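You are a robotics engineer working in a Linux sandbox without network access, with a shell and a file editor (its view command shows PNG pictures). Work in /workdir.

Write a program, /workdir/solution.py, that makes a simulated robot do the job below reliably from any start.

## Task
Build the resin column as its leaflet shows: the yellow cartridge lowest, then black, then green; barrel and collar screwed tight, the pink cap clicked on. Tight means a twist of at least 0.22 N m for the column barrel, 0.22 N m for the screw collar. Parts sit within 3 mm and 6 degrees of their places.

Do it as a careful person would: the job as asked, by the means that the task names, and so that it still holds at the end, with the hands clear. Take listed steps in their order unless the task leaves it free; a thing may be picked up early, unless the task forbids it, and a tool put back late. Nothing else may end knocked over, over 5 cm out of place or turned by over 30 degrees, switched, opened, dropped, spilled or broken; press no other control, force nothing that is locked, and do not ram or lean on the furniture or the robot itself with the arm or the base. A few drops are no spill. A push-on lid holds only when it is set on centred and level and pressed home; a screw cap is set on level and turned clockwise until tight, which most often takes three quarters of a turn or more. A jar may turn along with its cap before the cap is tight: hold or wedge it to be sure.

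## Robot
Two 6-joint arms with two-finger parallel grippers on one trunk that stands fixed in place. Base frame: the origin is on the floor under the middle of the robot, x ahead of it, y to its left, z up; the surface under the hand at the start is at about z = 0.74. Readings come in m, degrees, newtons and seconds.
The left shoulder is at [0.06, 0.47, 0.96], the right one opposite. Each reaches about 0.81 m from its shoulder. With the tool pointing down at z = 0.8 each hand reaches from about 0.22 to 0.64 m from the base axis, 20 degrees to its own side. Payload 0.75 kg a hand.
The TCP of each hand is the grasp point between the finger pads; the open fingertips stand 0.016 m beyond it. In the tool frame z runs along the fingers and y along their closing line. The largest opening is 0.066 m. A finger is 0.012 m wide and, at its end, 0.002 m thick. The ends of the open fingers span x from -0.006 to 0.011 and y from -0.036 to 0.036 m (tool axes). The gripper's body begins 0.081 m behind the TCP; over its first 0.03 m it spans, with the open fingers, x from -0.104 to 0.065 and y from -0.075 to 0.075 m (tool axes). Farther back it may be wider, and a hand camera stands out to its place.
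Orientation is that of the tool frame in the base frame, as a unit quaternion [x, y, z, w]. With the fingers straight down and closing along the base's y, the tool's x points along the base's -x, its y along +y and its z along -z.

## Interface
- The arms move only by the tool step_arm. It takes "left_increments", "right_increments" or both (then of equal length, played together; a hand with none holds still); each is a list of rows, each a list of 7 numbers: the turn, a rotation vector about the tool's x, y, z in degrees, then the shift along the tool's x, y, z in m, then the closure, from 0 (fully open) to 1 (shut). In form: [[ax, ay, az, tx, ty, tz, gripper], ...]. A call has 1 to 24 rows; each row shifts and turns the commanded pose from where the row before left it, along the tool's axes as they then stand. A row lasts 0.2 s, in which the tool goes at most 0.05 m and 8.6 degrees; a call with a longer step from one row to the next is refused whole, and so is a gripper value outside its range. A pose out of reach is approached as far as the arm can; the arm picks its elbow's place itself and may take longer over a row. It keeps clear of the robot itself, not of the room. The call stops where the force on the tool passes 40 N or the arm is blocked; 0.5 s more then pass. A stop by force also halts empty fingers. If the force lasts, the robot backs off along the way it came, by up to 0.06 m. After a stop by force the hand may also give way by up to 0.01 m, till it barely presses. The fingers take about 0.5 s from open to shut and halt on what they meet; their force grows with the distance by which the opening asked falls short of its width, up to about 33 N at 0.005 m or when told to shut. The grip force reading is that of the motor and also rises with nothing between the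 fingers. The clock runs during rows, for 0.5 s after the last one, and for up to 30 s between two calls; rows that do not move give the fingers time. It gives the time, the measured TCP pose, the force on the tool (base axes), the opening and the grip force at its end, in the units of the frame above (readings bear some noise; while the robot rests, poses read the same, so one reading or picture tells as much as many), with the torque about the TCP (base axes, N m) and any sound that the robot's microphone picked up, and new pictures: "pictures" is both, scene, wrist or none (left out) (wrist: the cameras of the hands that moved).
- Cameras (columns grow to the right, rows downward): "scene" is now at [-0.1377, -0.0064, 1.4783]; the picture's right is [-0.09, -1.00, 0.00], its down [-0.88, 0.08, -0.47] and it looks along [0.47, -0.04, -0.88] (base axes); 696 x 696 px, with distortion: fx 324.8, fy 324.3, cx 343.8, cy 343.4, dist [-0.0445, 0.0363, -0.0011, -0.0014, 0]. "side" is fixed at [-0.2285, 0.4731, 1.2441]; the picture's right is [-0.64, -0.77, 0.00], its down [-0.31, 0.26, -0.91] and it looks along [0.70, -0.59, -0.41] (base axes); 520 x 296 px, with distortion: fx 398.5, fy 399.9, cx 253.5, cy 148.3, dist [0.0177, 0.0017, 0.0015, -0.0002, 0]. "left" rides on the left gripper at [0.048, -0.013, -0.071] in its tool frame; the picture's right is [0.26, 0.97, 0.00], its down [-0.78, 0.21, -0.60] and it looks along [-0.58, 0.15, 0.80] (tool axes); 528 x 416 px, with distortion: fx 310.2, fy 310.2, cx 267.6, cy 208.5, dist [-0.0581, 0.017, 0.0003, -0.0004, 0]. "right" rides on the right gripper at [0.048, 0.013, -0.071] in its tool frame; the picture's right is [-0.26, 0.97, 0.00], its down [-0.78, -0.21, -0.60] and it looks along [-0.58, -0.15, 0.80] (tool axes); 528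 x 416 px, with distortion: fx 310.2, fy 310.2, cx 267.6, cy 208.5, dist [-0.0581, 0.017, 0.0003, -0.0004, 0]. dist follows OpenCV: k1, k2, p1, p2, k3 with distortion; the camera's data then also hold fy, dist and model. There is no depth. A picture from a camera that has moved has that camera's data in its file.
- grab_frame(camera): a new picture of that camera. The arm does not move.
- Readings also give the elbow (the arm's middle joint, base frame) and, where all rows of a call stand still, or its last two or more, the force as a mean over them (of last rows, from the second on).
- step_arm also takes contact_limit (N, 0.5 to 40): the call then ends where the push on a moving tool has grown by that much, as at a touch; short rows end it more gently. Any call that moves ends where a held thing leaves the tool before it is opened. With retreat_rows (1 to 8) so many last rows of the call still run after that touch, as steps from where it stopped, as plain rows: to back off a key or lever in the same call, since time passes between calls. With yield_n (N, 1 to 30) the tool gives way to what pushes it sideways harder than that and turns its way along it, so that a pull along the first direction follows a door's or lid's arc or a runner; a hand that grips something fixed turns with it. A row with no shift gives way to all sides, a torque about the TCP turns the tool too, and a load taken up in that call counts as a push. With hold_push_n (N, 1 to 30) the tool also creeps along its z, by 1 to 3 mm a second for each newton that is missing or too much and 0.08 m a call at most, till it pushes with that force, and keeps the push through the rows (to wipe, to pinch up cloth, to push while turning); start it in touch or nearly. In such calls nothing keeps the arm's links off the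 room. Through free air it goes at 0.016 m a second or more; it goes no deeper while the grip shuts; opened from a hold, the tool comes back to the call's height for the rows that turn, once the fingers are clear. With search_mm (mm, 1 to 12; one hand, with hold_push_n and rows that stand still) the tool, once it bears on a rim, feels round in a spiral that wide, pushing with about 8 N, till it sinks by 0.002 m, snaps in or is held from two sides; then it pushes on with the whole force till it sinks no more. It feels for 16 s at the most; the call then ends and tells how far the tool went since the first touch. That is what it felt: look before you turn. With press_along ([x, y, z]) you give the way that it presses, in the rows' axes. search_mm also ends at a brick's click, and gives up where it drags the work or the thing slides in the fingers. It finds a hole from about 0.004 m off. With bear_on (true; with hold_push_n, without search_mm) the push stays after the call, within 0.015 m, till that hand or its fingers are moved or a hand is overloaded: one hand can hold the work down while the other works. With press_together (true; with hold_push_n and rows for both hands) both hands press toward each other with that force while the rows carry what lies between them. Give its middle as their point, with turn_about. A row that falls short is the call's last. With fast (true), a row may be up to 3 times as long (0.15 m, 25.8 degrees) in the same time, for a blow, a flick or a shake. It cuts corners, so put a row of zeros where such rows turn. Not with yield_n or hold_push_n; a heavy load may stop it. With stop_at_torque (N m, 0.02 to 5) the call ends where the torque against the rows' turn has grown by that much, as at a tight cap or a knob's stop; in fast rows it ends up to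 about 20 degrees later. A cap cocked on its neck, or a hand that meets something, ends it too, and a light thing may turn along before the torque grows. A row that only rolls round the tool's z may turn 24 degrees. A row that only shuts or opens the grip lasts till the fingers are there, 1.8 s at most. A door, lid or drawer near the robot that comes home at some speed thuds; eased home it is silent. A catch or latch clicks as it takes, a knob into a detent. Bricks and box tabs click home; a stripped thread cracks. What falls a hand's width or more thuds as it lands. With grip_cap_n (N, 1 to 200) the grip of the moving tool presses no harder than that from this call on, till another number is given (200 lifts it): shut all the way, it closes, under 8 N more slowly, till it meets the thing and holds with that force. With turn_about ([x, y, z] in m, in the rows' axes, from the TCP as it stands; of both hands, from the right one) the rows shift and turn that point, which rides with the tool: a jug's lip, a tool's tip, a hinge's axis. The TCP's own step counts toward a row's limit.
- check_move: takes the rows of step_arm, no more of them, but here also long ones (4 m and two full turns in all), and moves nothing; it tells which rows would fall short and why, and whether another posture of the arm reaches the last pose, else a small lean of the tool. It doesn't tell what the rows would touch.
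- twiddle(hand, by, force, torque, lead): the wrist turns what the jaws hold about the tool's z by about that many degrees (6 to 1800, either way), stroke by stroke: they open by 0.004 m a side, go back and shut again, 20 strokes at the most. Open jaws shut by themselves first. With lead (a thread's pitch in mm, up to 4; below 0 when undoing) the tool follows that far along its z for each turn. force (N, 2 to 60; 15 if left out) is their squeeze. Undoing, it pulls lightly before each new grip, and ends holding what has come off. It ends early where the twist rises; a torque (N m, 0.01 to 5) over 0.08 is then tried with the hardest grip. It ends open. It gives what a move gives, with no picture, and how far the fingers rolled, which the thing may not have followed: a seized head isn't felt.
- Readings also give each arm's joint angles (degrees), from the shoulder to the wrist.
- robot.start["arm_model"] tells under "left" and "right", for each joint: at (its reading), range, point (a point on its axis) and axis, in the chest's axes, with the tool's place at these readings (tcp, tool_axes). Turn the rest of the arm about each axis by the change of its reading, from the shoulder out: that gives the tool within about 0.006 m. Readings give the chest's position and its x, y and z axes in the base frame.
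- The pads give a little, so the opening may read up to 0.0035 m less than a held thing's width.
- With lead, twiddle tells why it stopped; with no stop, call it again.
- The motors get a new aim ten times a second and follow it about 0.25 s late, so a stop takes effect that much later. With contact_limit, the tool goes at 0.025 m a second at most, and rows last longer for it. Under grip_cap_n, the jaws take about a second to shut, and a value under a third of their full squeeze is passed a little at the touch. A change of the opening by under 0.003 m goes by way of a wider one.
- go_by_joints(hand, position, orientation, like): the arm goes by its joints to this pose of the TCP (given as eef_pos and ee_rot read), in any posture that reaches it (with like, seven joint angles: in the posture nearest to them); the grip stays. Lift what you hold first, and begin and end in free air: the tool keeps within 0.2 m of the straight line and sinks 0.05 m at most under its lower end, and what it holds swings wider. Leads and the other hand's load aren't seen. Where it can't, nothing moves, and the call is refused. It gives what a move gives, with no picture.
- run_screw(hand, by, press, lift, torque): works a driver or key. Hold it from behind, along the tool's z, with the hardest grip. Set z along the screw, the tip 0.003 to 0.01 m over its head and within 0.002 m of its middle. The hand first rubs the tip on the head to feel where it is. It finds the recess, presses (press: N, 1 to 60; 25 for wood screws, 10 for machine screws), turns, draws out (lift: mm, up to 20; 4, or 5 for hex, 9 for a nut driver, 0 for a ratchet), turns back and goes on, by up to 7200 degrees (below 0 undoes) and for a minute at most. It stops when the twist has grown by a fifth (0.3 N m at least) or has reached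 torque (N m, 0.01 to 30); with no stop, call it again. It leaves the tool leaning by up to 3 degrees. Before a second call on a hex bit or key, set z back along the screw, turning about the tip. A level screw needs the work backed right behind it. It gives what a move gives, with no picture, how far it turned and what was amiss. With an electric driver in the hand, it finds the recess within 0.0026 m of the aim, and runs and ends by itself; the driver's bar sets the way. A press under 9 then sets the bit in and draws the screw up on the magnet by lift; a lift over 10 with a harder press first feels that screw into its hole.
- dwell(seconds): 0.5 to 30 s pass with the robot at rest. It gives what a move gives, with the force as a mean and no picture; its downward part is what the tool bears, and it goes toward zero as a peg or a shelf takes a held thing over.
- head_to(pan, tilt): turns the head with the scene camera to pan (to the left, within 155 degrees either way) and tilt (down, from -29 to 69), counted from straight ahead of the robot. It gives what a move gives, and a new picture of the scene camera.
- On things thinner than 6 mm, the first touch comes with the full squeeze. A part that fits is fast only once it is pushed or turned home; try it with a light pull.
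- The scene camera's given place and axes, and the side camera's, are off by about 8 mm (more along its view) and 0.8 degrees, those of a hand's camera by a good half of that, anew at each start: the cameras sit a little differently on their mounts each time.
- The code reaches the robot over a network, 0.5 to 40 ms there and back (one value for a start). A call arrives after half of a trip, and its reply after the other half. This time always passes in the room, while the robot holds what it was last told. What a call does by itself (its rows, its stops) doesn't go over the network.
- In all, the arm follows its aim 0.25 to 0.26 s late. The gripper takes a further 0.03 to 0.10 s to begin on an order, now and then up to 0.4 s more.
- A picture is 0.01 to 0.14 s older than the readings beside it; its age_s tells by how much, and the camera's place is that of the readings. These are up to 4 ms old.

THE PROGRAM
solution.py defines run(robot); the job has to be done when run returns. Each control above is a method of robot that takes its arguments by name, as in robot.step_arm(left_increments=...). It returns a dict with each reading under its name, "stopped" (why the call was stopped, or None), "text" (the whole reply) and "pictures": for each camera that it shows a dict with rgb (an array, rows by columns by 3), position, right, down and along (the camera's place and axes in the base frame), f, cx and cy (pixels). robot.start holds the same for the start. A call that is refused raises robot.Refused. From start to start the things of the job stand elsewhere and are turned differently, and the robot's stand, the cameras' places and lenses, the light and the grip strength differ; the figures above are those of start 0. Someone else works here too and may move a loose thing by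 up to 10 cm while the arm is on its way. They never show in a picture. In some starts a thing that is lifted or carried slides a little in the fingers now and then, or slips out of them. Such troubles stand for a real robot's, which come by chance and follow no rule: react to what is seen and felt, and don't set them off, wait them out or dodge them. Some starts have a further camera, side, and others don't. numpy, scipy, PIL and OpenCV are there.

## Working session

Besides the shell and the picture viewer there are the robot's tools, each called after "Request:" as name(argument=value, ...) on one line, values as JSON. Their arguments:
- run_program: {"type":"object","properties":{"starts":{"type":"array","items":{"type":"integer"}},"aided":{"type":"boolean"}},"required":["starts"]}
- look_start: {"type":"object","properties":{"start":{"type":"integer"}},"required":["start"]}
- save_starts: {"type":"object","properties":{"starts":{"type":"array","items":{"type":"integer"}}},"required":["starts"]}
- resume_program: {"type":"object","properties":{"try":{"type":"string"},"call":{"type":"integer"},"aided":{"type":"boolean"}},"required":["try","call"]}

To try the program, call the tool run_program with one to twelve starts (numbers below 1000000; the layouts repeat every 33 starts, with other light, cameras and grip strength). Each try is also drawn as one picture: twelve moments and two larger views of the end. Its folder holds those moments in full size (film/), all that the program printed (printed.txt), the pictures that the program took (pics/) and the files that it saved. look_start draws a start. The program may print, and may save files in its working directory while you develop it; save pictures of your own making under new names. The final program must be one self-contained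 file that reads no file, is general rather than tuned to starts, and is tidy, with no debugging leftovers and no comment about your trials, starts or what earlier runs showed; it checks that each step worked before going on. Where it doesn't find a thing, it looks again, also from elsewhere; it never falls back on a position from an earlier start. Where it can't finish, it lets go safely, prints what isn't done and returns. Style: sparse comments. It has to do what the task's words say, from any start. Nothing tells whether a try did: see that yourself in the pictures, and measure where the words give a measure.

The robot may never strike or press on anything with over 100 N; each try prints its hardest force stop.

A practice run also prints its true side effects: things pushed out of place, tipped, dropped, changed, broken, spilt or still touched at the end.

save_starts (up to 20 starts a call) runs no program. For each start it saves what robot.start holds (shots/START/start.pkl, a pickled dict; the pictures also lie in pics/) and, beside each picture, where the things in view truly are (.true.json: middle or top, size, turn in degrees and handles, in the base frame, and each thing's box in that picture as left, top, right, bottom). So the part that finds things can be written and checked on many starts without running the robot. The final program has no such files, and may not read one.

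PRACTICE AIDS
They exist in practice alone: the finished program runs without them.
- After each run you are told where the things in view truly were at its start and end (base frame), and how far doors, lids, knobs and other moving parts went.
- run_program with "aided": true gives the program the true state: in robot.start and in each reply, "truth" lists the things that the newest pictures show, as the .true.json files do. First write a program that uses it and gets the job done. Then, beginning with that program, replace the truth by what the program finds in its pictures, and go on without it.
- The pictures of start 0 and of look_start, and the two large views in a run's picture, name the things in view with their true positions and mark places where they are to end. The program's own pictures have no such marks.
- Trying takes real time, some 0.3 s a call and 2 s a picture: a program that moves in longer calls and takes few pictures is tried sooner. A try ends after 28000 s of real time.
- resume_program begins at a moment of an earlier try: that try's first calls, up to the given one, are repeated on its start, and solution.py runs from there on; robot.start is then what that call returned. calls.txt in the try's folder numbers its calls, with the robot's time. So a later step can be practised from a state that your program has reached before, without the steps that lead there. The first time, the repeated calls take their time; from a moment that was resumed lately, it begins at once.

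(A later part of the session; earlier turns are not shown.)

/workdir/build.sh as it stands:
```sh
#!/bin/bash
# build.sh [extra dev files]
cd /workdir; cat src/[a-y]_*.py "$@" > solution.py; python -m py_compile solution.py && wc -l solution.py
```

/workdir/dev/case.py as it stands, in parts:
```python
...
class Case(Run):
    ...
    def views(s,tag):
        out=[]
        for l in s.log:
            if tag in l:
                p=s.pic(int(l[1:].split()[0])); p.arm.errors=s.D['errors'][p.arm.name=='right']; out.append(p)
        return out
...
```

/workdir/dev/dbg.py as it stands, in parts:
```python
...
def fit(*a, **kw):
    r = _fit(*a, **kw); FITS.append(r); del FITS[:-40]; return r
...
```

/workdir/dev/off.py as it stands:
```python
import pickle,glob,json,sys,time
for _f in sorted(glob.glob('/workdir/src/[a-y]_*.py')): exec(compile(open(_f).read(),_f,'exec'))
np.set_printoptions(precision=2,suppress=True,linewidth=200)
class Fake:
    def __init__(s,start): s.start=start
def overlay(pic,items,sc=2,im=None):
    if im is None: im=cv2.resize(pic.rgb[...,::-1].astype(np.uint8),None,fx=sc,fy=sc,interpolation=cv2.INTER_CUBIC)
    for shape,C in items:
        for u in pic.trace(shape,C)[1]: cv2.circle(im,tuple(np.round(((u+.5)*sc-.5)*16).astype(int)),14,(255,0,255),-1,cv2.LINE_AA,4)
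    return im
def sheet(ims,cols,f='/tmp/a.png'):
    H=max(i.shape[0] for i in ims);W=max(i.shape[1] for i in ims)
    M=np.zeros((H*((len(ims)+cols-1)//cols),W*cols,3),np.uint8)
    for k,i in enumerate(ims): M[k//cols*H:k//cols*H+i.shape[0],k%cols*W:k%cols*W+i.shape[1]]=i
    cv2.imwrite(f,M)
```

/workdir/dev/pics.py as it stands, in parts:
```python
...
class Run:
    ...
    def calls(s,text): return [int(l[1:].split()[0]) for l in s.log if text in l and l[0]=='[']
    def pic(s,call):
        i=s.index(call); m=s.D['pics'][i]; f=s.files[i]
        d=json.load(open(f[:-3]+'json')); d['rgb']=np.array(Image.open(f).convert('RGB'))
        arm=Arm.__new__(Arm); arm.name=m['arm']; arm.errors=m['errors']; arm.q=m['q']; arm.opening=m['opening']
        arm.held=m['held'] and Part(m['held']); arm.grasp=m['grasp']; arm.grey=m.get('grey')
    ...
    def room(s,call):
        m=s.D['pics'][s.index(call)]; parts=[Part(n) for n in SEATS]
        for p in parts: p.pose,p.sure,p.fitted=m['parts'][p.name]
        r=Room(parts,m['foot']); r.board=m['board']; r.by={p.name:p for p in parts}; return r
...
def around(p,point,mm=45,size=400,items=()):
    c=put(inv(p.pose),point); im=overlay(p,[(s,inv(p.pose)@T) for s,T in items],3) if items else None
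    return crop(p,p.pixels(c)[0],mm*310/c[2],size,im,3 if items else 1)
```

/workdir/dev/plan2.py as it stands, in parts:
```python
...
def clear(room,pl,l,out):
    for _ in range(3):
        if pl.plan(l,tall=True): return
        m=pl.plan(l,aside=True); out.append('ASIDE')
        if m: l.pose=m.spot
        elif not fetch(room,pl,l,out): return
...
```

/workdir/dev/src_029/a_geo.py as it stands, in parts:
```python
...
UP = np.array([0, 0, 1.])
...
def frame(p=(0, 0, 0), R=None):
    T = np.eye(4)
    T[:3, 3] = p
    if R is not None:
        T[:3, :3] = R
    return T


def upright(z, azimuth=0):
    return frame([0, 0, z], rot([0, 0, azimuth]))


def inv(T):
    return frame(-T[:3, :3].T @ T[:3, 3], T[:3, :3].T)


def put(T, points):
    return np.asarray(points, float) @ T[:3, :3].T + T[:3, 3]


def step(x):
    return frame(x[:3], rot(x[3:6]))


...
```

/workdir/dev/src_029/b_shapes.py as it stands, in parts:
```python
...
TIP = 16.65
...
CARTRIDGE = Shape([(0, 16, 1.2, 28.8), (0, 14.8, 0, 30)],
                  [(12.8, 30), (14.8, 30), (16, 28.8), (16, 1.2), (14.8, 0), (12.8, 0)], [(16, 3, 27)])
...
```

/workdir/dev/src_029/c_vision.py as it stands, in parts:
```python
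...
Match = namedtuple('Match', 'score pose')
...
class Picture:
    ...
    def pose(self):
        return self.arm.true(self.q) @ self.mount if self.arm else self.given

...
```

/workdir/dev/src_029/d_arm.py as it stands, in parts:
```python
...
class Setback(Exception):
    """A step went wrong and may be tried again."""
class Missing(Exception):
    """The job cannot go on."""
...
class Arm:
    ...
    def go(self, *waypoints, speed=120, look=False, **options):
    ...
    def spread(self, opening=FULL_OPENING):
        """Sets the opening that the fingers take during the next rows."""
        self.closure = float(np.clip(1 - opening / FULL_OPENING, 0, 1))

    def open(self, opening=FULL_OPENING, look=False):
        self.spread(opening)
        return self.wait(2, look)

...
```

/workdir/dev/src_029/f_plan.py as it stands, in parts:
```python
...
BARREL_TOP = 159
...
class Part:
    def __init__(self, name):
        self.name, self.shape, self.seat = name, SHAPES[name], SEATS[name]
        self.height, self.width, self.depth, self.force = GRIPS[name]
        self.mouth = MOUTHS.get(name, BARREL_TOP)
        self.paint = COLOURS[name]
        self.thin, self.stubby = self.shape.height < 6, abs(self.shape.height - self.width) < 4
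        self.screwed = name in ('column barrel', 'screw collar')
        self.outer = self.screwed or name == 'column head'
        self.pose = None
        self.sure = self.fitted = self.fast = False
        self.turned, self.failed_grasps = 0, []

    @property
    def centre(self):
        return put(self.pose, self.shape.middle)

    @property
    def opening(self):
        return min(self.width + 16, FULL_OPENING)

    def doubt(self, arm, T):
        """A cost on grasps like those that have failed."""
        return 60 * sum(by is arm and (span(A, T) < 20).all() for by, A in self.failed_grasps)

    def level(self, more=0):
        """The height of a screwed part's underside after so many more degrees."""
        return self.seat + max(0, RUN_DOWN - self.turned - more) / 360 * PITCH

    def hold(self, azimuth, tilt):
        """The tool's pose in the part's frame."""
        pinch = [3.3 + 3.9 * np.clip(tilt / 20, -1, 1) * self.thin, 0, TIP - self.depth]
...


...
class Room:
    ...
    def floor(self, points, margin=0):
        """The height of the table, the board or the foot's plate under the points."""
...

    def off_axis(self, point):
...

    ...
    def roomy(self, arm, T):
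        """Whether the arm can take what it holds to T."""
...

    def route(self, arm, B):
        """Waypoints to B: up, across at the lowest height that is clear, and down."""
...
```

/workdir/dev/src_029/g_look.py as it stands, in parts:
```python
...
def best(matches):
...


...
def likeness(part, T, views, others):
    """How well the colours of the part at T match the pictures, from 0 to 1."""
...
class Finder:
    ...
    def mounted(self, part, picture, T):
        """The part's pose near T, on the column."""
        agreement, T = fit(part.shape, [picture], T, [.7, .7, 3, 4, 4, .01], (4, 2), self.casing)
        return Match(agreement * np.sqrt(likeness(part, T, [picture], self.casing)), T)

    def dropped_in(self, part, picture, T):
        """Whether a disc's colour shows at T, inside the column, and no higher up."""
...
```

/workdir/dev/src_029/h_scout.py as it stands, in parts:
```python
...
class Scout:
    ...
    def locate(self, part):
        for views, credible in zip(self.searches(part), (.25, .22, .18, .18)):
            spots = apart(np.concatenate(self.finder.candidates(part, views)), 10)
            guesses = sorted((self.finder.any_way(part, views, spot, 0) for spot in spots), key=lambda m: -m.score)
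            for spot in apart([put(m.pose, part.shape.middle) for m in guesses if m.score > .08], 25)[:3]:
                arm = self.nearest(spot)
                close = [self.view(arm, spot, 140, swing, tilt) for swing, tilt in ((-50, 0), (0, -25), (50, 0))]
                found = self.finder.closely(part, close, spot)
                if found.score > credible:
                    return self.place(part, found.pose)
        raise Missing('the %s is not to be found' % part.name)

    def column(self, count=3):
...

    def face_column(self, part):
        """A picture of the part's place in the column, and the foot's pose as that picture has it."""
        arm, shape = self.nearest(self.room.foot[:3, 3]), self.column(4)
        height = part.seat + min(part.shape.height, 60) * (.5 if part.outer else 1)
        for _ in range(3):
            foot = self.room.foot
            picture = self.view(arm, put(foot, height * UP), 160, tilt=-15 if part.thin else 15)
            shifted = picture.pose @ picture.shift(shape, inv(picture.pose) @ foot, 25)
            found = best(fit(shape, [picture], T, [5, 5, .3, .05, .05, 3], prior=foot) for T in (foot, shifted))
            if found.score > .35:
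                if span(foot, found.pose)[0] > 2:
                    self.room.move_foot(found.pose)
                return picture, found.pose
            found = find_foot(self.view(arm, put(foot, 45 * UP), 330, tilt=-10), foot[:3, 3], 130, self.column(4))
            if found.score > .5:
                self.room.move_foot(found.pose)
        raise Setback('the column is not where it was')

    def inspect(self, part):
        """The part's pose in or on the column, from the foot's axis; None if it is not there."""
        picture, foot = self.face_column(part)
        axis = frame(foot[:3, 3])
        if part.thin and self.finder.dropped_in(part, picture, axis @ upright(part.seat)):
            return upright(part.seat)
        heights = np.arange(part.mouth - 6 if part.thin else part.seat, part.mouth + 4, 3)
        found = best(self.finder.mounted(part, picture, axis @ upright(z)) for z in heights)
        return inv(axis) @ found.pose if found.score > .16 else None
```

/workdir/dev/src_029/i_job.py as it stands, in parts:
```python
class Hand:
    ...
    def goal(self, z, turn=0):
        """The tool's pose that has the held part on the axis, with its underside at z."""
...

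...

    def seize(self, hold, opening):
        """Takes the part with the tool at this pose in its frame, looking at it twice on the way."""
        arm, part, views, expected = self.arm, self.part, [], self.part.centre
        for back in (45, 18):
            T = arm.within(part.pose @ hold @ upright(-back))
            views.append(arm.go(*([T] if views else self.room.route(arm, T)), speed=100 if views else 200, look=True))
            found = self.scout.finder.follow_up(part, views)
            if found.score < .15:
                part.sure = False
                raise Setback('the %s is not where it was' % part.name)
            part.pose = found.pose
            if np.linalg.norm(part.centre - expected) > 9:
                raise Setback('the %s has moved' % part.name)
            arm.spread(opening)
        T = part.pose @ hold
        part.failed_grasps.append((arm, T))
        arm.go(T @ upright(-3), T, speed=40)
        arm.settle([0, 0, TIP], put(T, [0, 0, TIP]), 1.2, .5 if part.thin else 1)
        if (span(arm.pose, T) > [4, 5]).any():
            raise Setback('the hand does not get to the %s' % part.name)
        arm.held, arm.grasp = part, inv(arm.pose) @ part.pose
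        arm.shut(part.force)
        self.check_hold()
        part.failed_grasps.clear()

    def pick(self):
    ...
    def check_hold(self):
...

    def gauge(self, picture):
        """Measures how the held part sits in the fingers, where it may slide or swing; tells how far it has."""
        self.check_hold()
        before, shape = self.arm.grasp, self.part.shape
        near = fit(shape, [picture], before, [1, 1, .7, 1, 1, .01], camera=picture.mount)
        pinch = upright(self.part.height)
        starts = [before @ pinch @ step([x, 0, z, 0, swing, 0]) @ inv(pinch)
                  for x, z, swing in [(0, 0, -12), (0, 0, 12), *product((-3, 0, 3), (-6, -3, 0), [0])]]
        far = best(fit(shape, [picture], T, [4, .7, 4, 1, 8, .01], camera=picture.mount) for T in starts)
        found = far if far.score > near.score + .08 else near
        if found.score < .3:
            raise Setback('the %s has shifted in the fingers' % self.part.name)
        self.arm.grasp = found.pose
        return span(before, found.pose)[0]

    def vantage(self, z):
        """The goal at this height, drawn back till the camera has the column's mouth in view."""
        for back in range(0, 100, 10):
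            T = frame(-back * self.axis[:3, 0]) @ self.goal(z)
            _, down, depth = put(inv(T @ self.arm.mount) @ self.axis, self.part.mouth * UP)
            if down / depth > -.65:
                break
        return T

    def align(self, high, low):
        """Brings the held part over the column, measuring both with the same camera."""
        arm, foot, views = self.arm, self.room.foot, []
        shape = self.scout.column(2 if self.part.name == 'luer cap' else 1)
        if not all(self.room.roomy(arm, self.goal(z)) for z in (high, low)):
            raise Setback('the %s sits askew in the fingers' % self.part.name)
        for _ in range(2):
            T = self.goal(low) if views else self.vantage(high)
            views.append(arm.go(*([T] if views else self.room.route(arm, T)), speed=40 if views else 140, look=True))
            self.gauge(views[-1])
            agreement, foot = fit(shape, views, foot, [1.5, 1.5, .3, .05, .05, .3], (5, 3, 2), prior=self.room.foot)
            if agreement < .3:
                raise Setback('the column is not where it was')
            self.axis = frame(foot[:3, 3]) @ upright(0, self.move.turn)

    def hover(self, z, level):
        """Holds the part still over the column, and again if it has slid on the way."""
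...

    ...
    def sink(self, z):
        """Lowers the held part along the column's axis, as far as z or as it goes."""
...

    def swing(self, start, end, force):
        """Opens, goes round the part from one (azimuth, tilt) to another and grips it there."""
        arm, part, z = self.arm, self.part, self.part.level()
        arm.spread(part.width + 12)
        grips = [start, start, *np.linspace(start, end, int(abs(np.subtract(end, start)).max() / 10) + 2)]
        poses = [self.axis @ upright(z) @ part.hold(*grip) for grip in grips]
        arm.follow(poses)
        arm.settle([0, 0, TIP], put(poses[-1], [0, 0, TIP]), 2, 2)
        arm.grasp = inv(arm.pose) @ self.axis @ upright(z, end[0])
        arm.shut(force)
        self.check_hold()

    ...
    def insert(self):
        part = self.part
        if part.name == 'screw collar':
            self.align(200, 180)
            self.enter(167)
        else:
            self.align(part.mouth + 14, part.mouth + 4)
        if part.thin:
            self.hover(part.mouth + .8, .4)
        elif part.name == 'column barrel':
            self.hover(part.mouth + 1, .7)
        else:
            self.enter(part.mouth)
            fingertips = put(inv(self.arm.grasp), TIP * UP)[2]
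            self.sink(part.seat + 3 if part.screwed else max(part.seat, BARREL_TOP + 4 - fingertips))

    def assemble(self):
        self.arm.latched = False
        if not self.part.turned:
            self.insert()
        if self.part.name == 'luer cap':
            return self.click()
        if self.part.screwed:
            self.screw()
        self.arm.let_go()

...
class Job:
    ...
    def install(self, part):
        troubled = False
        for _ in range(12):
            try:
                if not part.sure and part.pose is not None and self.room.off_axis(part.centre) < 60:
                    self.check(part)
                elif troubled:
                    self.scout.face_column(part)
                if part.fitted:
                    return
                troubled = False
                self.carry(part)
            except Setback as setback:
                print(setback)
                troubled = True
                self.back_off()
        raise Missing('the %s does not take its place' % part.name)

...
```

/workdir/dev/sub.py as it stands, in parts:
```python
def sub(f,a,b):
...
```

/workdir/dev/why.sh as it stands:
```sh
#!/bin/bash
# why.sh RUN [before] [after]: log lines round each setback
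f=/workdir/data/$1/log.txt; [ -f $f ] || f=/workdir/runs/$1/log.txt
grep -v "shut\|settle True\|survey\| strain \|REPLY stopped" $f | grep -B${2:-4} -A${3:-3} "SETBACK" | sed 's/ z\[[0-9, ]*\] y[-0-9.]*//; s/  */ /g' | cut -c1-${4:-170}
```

```bash
cd /workdir && dev/why.sh 029_start64 14 12 200 | head -80
```

```text
[77 280] gauge [ 3.3 -0.13 -0.02 -1.24 -0.39 -0. ] 0.19/0.41 z 31.8 open 38.6 T[419, -146, 785] t7 @77
[78 286] gauge [-0.11 0.03 0.26 -1.15 0.13 -0. ] 0.37/0.40 z 73.8 open 38.6 T[518, -31, 827] t6 @78
[79 287] gauge [ 0.12 0.02 -0.11 -1.03 0.45 -0. ] 0.42/0.46 z 63.8 open 38.6 T[518, -31, 817] t5 @79
[79 287] align [-0.38 -0.63 0.32] 0.85
[82 291] gauge [-0.24 -0.16 0.21 -0.6 -0.08 -0. ] 0.40/0.42 z 59.8 open 38.6 T[518, -33, 813] t4 @82
[82 291] hover 58.8 [ 0.74 -0.46 59.77 -0.39 0.33]
[82 291] let go seal ring
[85 296] column [-0.19 -0.36 0.09 0.01 -0. 0.33] [518.88 -24.01 746.31] T[520, -30, 778] t0 @85
[85 296] dropped in seal ring False 0.75 0.16
[85 296] inspect seal ring [-0.4 0. 56.3] tilt 1.4 55:0.27 56:0.39 57:0.38 61:0.25 T[519, -33, 806] t18 @85
[85 296] place seal ring [518.5 -24. 804.1] tilt 0.0 T[519, -33, 806] t18 @85
[85 296] PLAN seal ring right cost 62 tilt 30 az 0 turn 44 sweep 0 none
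[86 300] seen seal ring 0.31 [516.5 -24.2 804.9] tilt 0.1 [-2.04 -0.26 0.86] T[519, -33, 806] t18 @86
[87 302] seen seal ring 0.30 [516.8 -24.5 804.6] tilt 0.1 [ 0.28 -0.27 -0.34] T[519, -33, 806] t18 @87
[96 313] SETBACK stopped in row 1 (right hand): the held thing left the tool; the commanded pose is now the measured one
[96 313] let go seal ring
[99 320] column [ 0.14 -0.21 -0.08 0. 0. 0.06] [518.88 -24.01 746.31] T[520, -30, 778] t0 @99
[99 320] dropped in seal ring True 0.85 0.0
[99 320] inspect seal ring [ 0. 0. 50.] tilt 0.0 T[519, -30, 800] t0 @99
[99 320] place seal ring [518.9 -24. 797.8] tilt 0.0 T[519, -30, 800] t0 @99
[99 320] PLAN column barrel right cost 81 tilt 30 az 30 turn 84 sweep 80 none
[100 324] seen column barrel 0.57 [ 561. -143.4 798.8] tilt 0.1 [ 1.41 -2.54 -1.29] T[561, -150, 801] t0 @100
[101 326] seen column barrel 0.56 [ 561.2 -143.6 798.8] tilt 0.2 [ 0.23 -0.24 -0.06] T[561, -150, 801] t0 @101
[104 332] gauge [-0.08 -1. 0.21 -0.44 -0.2 0. ] 0.57/0.57 z 20.8 open 38.9 T[560, -150, 822] t0 @104
[105 336] gauge [ 0. -0.14 -0.06 -0.16 0.03 -0. ] 0.48/0.49 z 72.9 open 38.9 T[515, -60, 874] t1 @105
[106 339] gauge [-0.21 0. 0.03 -0. 0.11 -0. ] 0.49/0.48 z 64.0 open 38.9 T[521, -31, 865] t1 @106
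[106 339] align [ 0.73 0.46 -0. ] 0.77
--
[199 545] gauge [ 0.1 -0.11 -0.12 -0.18 -0.02 0. ] 0.76/0.76 z 174.5 open 31.0 T[519, -31, 938] t0 @199
[200 547] gauge [-0.01 0.01 -0. 0.02 0.02 0. ] 0.75/0.76 z 163.7 open 31.0 T[519, -29, 927] t1 @200
[200 547] align [-0.48 0.19 -0.02] 0.54
[203 550] gauge [-0.01 0.01 0.01 0.01 -0.01 -0. ] 0.76/0.76 z 160.2 open 31.0 T[518, -30, 923] t0 @203
[203 550] hover 160.5 [ -0.55 -0.01 160.19 0.16 0.1 ]
[204 552] gauge [ 0.01 -0.01 0.01 -0. -0.04 -0. ] 0.72/0.72 z 153.9 open 31.0 T[519, -30, 917] t0 @204
[204 552] entered 159 [ -0.05 -0.26 153.9 0.16 0.09]
[207 557] sunk 142.11 [ 0.41 -0.14 143.42 -0.13 0.13] F[1.7, 2.0, -0.2] M[-0.05, 0.15, 0.01] roll 0.02 open 31.0
[207 557] let go black cartridge
[210 562] column [-0.66 0.93 -0.42 0.02 -0.01 -0.69] [518.88 -24.01 746.31] T[519, -29, 778] t0 @210
[210 562] inspect black cartridge [ 0.4 -0.2 82.2] tilt 0.8 82:0.19 81:0.17 86:0.08 91:0.06 94:0.05 97:0.04 100:0.03 103:0.03 107:0.02 110:0.04 115:0.06 115:0.06 118:0.05 121:0.05 124:0.03 128:0.01 13
[210 562] place black cartridge [518.9 -24. 844.3] tilt 0.0 T[519, -30, 846] t0 @210
[210 562] PLAN green cartridge right cost 11 tilt 30 az 60 turn 44 sweep 0 none
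[211 566] seen green cartridge 0.01 [364.1 126.6 761.6] tilt 0.0 [12.64 -1.45 0.32] T[328, 124, 756] t90 @211
[211 566] SETBACK the green cartridge is not where it was
[212 570] column [-0.65 0.73 -0.19 0. -0.01 -0.69] [518.88 -24.01 746.31] T[519, -29, 778] t0 @212
[212 570] LOCATE green cartridge
[218 599] closely green cartridge [322. 127. 754.] 0.46 [322.2 127.3 754.2] tilt 91.0 T[328, 124, 756] t90 @218
[218 599] place green cartridge [322.2 127.3 754.3] tilt 91.0 T[328, 124, 756] t90 @218
[218 599] PLAN green cartridge left cost 72 tilt -90 az -180 turn -180 sweep 0 [516. 110.6 762.3] tilt 90.0
[219 607] seen green cartridge 0.59 [322.3 127.5 753.3] tilt 90.2 [ 0.08 0.39 -1.23] T[328, 124, 756] t90 @219
[220 609] seen green cartridge 0.59 [322.2 127.4 754.1] tilt 90.5 [-0.1 -0.13 0.87] T[328, 124, 756] t90 @220
[224 616] gauge [-0.59 -0.22 0.04 -0.54 0.07 -0. ] 0.76/0.76 z 179.2 open 31.0 T[327, 123, 780] t90 @224
[225 620] gauge [ 0.13 -0.02 0.02 0.03 -0.05 0. ] 0.72/0.72 z -1.1 open 31.0 T[507, 106, 777] t89 @225
[226 622] let go green cartridge
[228 625] place green cartridge [501. 110.6 762.3] tilt 90.0 T[507, 104, 765] t90 @228
[228 625] PLAN green cartridge left cost 67 tilt 45 az 0 turn -67 sweep 0 none
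[230 635] seen green cartridge 0.67 [501.1 110.9 762. ] tilt 90.3 [ 0.14 0.26 -0.23] T[507, 104, 765] t90 @230
[231 637] seen green cartridge 0.69 [501.1 110.9 762. ] tilt 90.1 [-0.04 0.01 -0.07] T[507, 104, 765] t90 @231
[235 644] gauge [ 0.77 0.08 1.05 0.04 0.14 -0. ] 0.73/0.73 z 36.9 open 30.5 T[506, 105, 786] t89 @235
[237 652] gauge [ 0.01 -0.13 0.04 -0.05 -0.22 0. ] 0.80/0.80 z 175.6 open 30.5 T[522, -31, 938] t1 @237
[237 652] SETBACK the column is not where it was
[237 652] PUT AWAY green cartridge
[241 664] let go green cartridge
[244 670] column [ 0. 0. 0.18 -0.01 0.03 0. ] [517.9 -22.13 746.31] T[519, -29, 777] t0 @244
[244 670] LOCATE green cartridge
[249 695] closely green cartridge [387. -74. 757.] 0.52 [386.4 -72.8 760.6] tilt 1.0 T[387, -77, 763] t0 @249
[249 695] place green cartridge [386.4 -72.6 761.3] tilt 0.0 T[387, -77, 763] t0 @249
[249 695] PLAN green cartridge right cost 23 tilt 30 az 105 turn 44 sweep 0 none
[252 713] seen green cartridge 0.58 [385.9 -72.1 761.8] tilt 0.2 [-0.45 0.41 0.49] T[387, -77, 763] t0 @252
[253 715] seen green cartridge 0.55 [386. -72.1 761.7] tilt 0.4 [ 0.18 0.02 -0.11] T[387, -77, 763] t0 @253
[257 722] gauge [-0.57 -0.16 -0.19 0.1 0.22 -0. ] 0.65/0.65 z 22.6 open 30.4 T[387, -78, 785] t0 @257
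[258 727] gauge [ 0.13 0.06 -0.18 0.17 -0.13 -0. ] 0.75/0.75 z 174.4 open 30.4 T[518, -29, 938] t1 @258
[259 729] gauge [-0.01 0.05 0.01 0.09 -0.03 -0. ] 0.75/0.75 z 163.4 open 30.4 T[519, -29, 927] t0 @259
--
[310 824] gauge [-0.01 -0.07 0.03 -0.19 -0.04 0. ] 0.62/0.62 z 161.2 open 12.2 T[519, -29, 930] t1 @310
[310 824] hover 160.5 [ 0.41 0.21 161.23 -0.39 0.08]
[311 826] gauge [ 0.03 -0.05 -0. -0.11 -0.04 0. ] 0.62/0.62 z 157.7 open 12.2 T[519, -30, 927] t1 @311
[312 829] gauge [ 0.58 -0.01 -0.03 0. -1.06 -0. ] 0.61/0.62 z 154.9 open 12.2 T[519, -30, 924] t0 @312
[312 829] entered 159 [ 0.64 0.35 154.86 -0.68 -0.6 ]
[313 831] sunk 149 [ -0.09 0.19 150.63 -0.02 0.02] F[0.9, 1.9, 0.5] M[-0.11, 0.09, 0.0] roll -0.01 open 12.2
[313 831] let go column head
```

```bash
cd /workdir && cat > /tmp/m3.py <<'EOF'
exec(open('/workdir/dev/pics.py').read())
ims=[]
for n in ('029_start64','029_start59','029_start56'):
    R=Run(n)
    for nm in ('seal ring','small frit'):
        c=R.calls('seen '+nm)[0]; p=R.pic(c); room=R.room(c)
        ims.append(around(p,room.by[nm].centre,45,330))
sheet(ims,3)
EOF
python /tmp/m3.py
```

```text
(no output)
```

View /tmp/a.png

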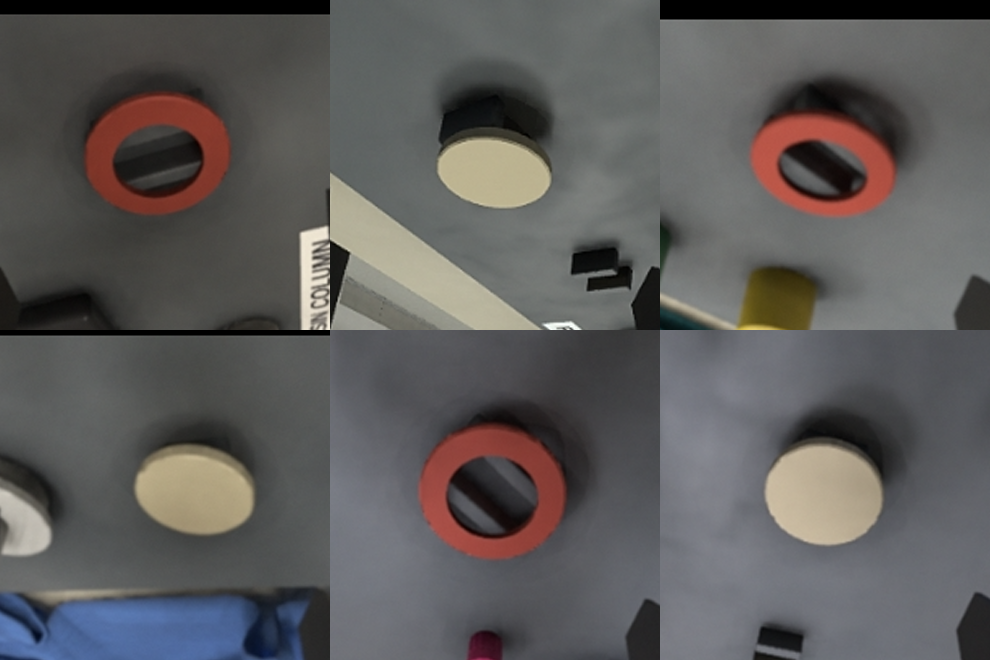

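```bash
cd /workdir && cat > /tmp/p.py <<'EOF'
exec(open('/workdir/dev/sub.py').read())
sub('g_look.py', """        return Match(agreement * np.sqrt(likeness(part, T, [picture], self.casing)), T)
""", """        veiled = .12 * (part.shape is CARTRIDGE)  # the barrel's wall pales the colours
        return Match(agreement * np.sqrt(likeness(part, T, [picture], self.casing) + veiled), T)
""")
sub('h_scout.py', """    def face_column(self, part):""", """    def face_column(self, part, swing=0):""")
sub('h_scout.py', """160, tilt=-15 if part.thin else 15)""", """160, swing, -15 if part.thin else 15)""")
sub('h_scout.py', """        picture, foot = self.face_column(part)
        axis = frame(foot[:3, 3])
        if part.thin and self.finder.dropped_in(part, picture, axis @ upright(part.seat)):
            return upright(part.seat)
        heights = np.arange(part.mouth - 6 if part.thin else part.seat, part.mouth + 4, 3)
        found = best(self.finder.mounted(part, picture, axis @ upright(z)) for z in heights)
        return inv(axis) @ found.pose if found.score > .16 else None
""", """        for swing in (0, 30, -30):
            picture, foot = self.face_column(part, swing)
            axis = frame(foot[:3, 3])
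            if part.thin and self.finder.dropped_in(part, picture, axis @ upright(part.seat)):
                return upright(part.seat)
            heights = np.arange(part.mouth - 6 if part.thin else part.seat, part.mouth + 4, 3)
            found = best(self.finder.mounted(part, picture, axis @ upright(z)) for z in heights)
            if found.score > .19:
                return inv(axis) @ found.pose
        return None
""")
sub('h_scout.py', """        raise Missing('the %s is not to be found' % part.name)
""", """        part.searches += 1
        raise (Setback if part.searches < 3 else Missing)('the %s is not to be found' % part.name)
""")
sub('f_plan.py', """        self.sure = self.fitted = self.fast = False
        self.turned, self.failed_grasps = 0, []
""", """        self.sure = self.delivered = self.fitted = self.fast = False
        self.turned, self.searches, self.failed_grasps = 0, 0, []
""")
sub('i_job.py', """                if not part.sure and part.pose is not None and self.room.off_axis(part.centre) < 60:
""", """                if part.delivered and not part.sure:
""")
sub('i_job.py', """        self.arm.latched = False
        if not""", """        self.arm.latched, self.part.delivered = False, True
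        if not""")
sub('i_job.py', """        self.check_hold()
        part.failed_grasps.clear()
""", """        self.check_hold()
        part.delivered, part.failed_grasps = self.room.off_axis(part.centre) < 25, []
""")
sub('i_job.py', """            if found.score < .15:""", """            if found.score < .11:""")
sub('i_job.py', """        T = part.pose @ hold
        part.failed_grasps""", """        T = part.pose @ hold
        if part.thin:  # a little deeper where there is air under it
            on_column = self.room.off_axis(part.centre) < 25
            support = self.room.foot[2, 3] + part.mouth if on_column else self.room.floor(part.centre)
            T = frame(max(-.7, support - part.pose[2, 3]) * UP) @ T
        part.failed_grasps""")
sub('i_job.py', """        starts = [before @ pinch @ step([x, 0, z, 0, swing, 0]) @ inv(pinch)
                  for x, z, swing in [(0, 0, -12), (0, 0, 12), *product((-3, 0, 3), (-6, -3, 0), [0])]]
        far = best(fit(shape, [picture], T, [4, .7, 4, 1, 8, .01], camera=picture.mount) for T in starts)
""", """        roll = 6 if self.part.thin else 1
        slips = [[x, 0, z, 0, 0, 0] for x, z in product((-3, 0, 3), (-6, -3, 0))]
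        swings = [[0, 0, 0, a, b, 0] for a, b in ((0, -12), (0, 12), (-roll, 0), (roll, 0))]
        far = best(fit(shape, [picture], before @ pinch @ step(x) @ inv(pinch), [4, .7, 4, roll, 8, .01],
                       camera=picture.mount) for x in slips + swings)
""")
sub('i_job.py', """            if down / depth > -.65:""", """            if down / depth > -.55:""")
sub('i_job.py', """        if not all(self.room.roomy(arm, self.goal(z)) for z in (high, low)):
""", """        if not self.room.roomy(arm, self.goal(low)):
""")
sub('i_job.py', """            T = self.goal(low) if views else self.vantage(high)
            views.append(arm.go(*([T] if views else self.room.route(arm, T)), speed=40 if views else 140, look=True))
""", """            way = [self.goal(high), self.goal(low)] if views else self.room.route(arm, self.vantage(high))
            views.append(arm.go(*way, speed=40 if views else 140, look=True))
""")
sub('i_job.py', """            if agreement < .3:
                raise Setback('the column""", """            if agreement < .2:
                raise Setback('the column""")
sub('i_job.py', """        arm, part, z = self.arm, self.part, self.part.level()
        arm.spread(part.width + 12)""", """        arm, part, z = self.arm, self.part, self.part.level()
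        arm.spread(part.width + 12)""")
sub('i_job.py', """        poses = [self.axis @ upright(z) @ part.hold(*grip) for grip in grips]""", """        poses = [self.axis @ upright(z + 1.5) @ part.hold(*grip) for grip in grips]""")
sub('i_job.py', """    def seize(self, hold, opening):""", """    @property
    def fingertips(self):
        \"\"\"The height of the fingers' lowest corner over the held part's underside.\"\"\"
        corners = [[x, side * self.arm.opening / 2, TIP] for x in (0, 6.7) for side in (-1, 1)]
        return put(inv(self.arm.grasp), corners)[:, 2].min()

    def seize(self, hold, opening):""")
sub('i_job.py', """            self.hover(part.mouth + .8, .4)""", """            self.hover(part.mouth + max(.8, .6 - self.fingertips), .4)""")
sub('i_job.py', """            fingertips = put(inv(self.arm.grasp), TIP * UP)[2]
            self.sink(part.seat + 3 if part.screwed else max(part.seat, BARREL_TOP + 4 - fingertips))""", """            self.sink(part.seat + 3 if part.screwed else max(part.seat, BARREL_TOP + 1 - self.fingertips))""")
EOF
python /tmp/p.py && ./build.sh dev/dbg.py && grep -n "searches" src/*.py
```

```text
1821 solution.py
src/f_plan.py:41:        self.turned, self.searches, self.failed_grasps = 0, 0, []
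src/h_scout.py:106:    def searches(self, part):
src/h_scout.py:119:        for views, credible in zip(self.searches(part), (.25, .22, .18, .18)):
src/h_scout.py:128:        part.searches += 1
src/h_scout.py:129:        raise (Setback if part.searches < 3 else Missing)('the %s is not to be found' % part.name)
```

```bash
cd /workdir && sed -i 's/part\.searches/part.lost/g; s/self.turned, self.searches,/self.turned, self.lost,/' src/*.py && ./build.sh dev/dbg.py
```

```text
1821 solution.py
```

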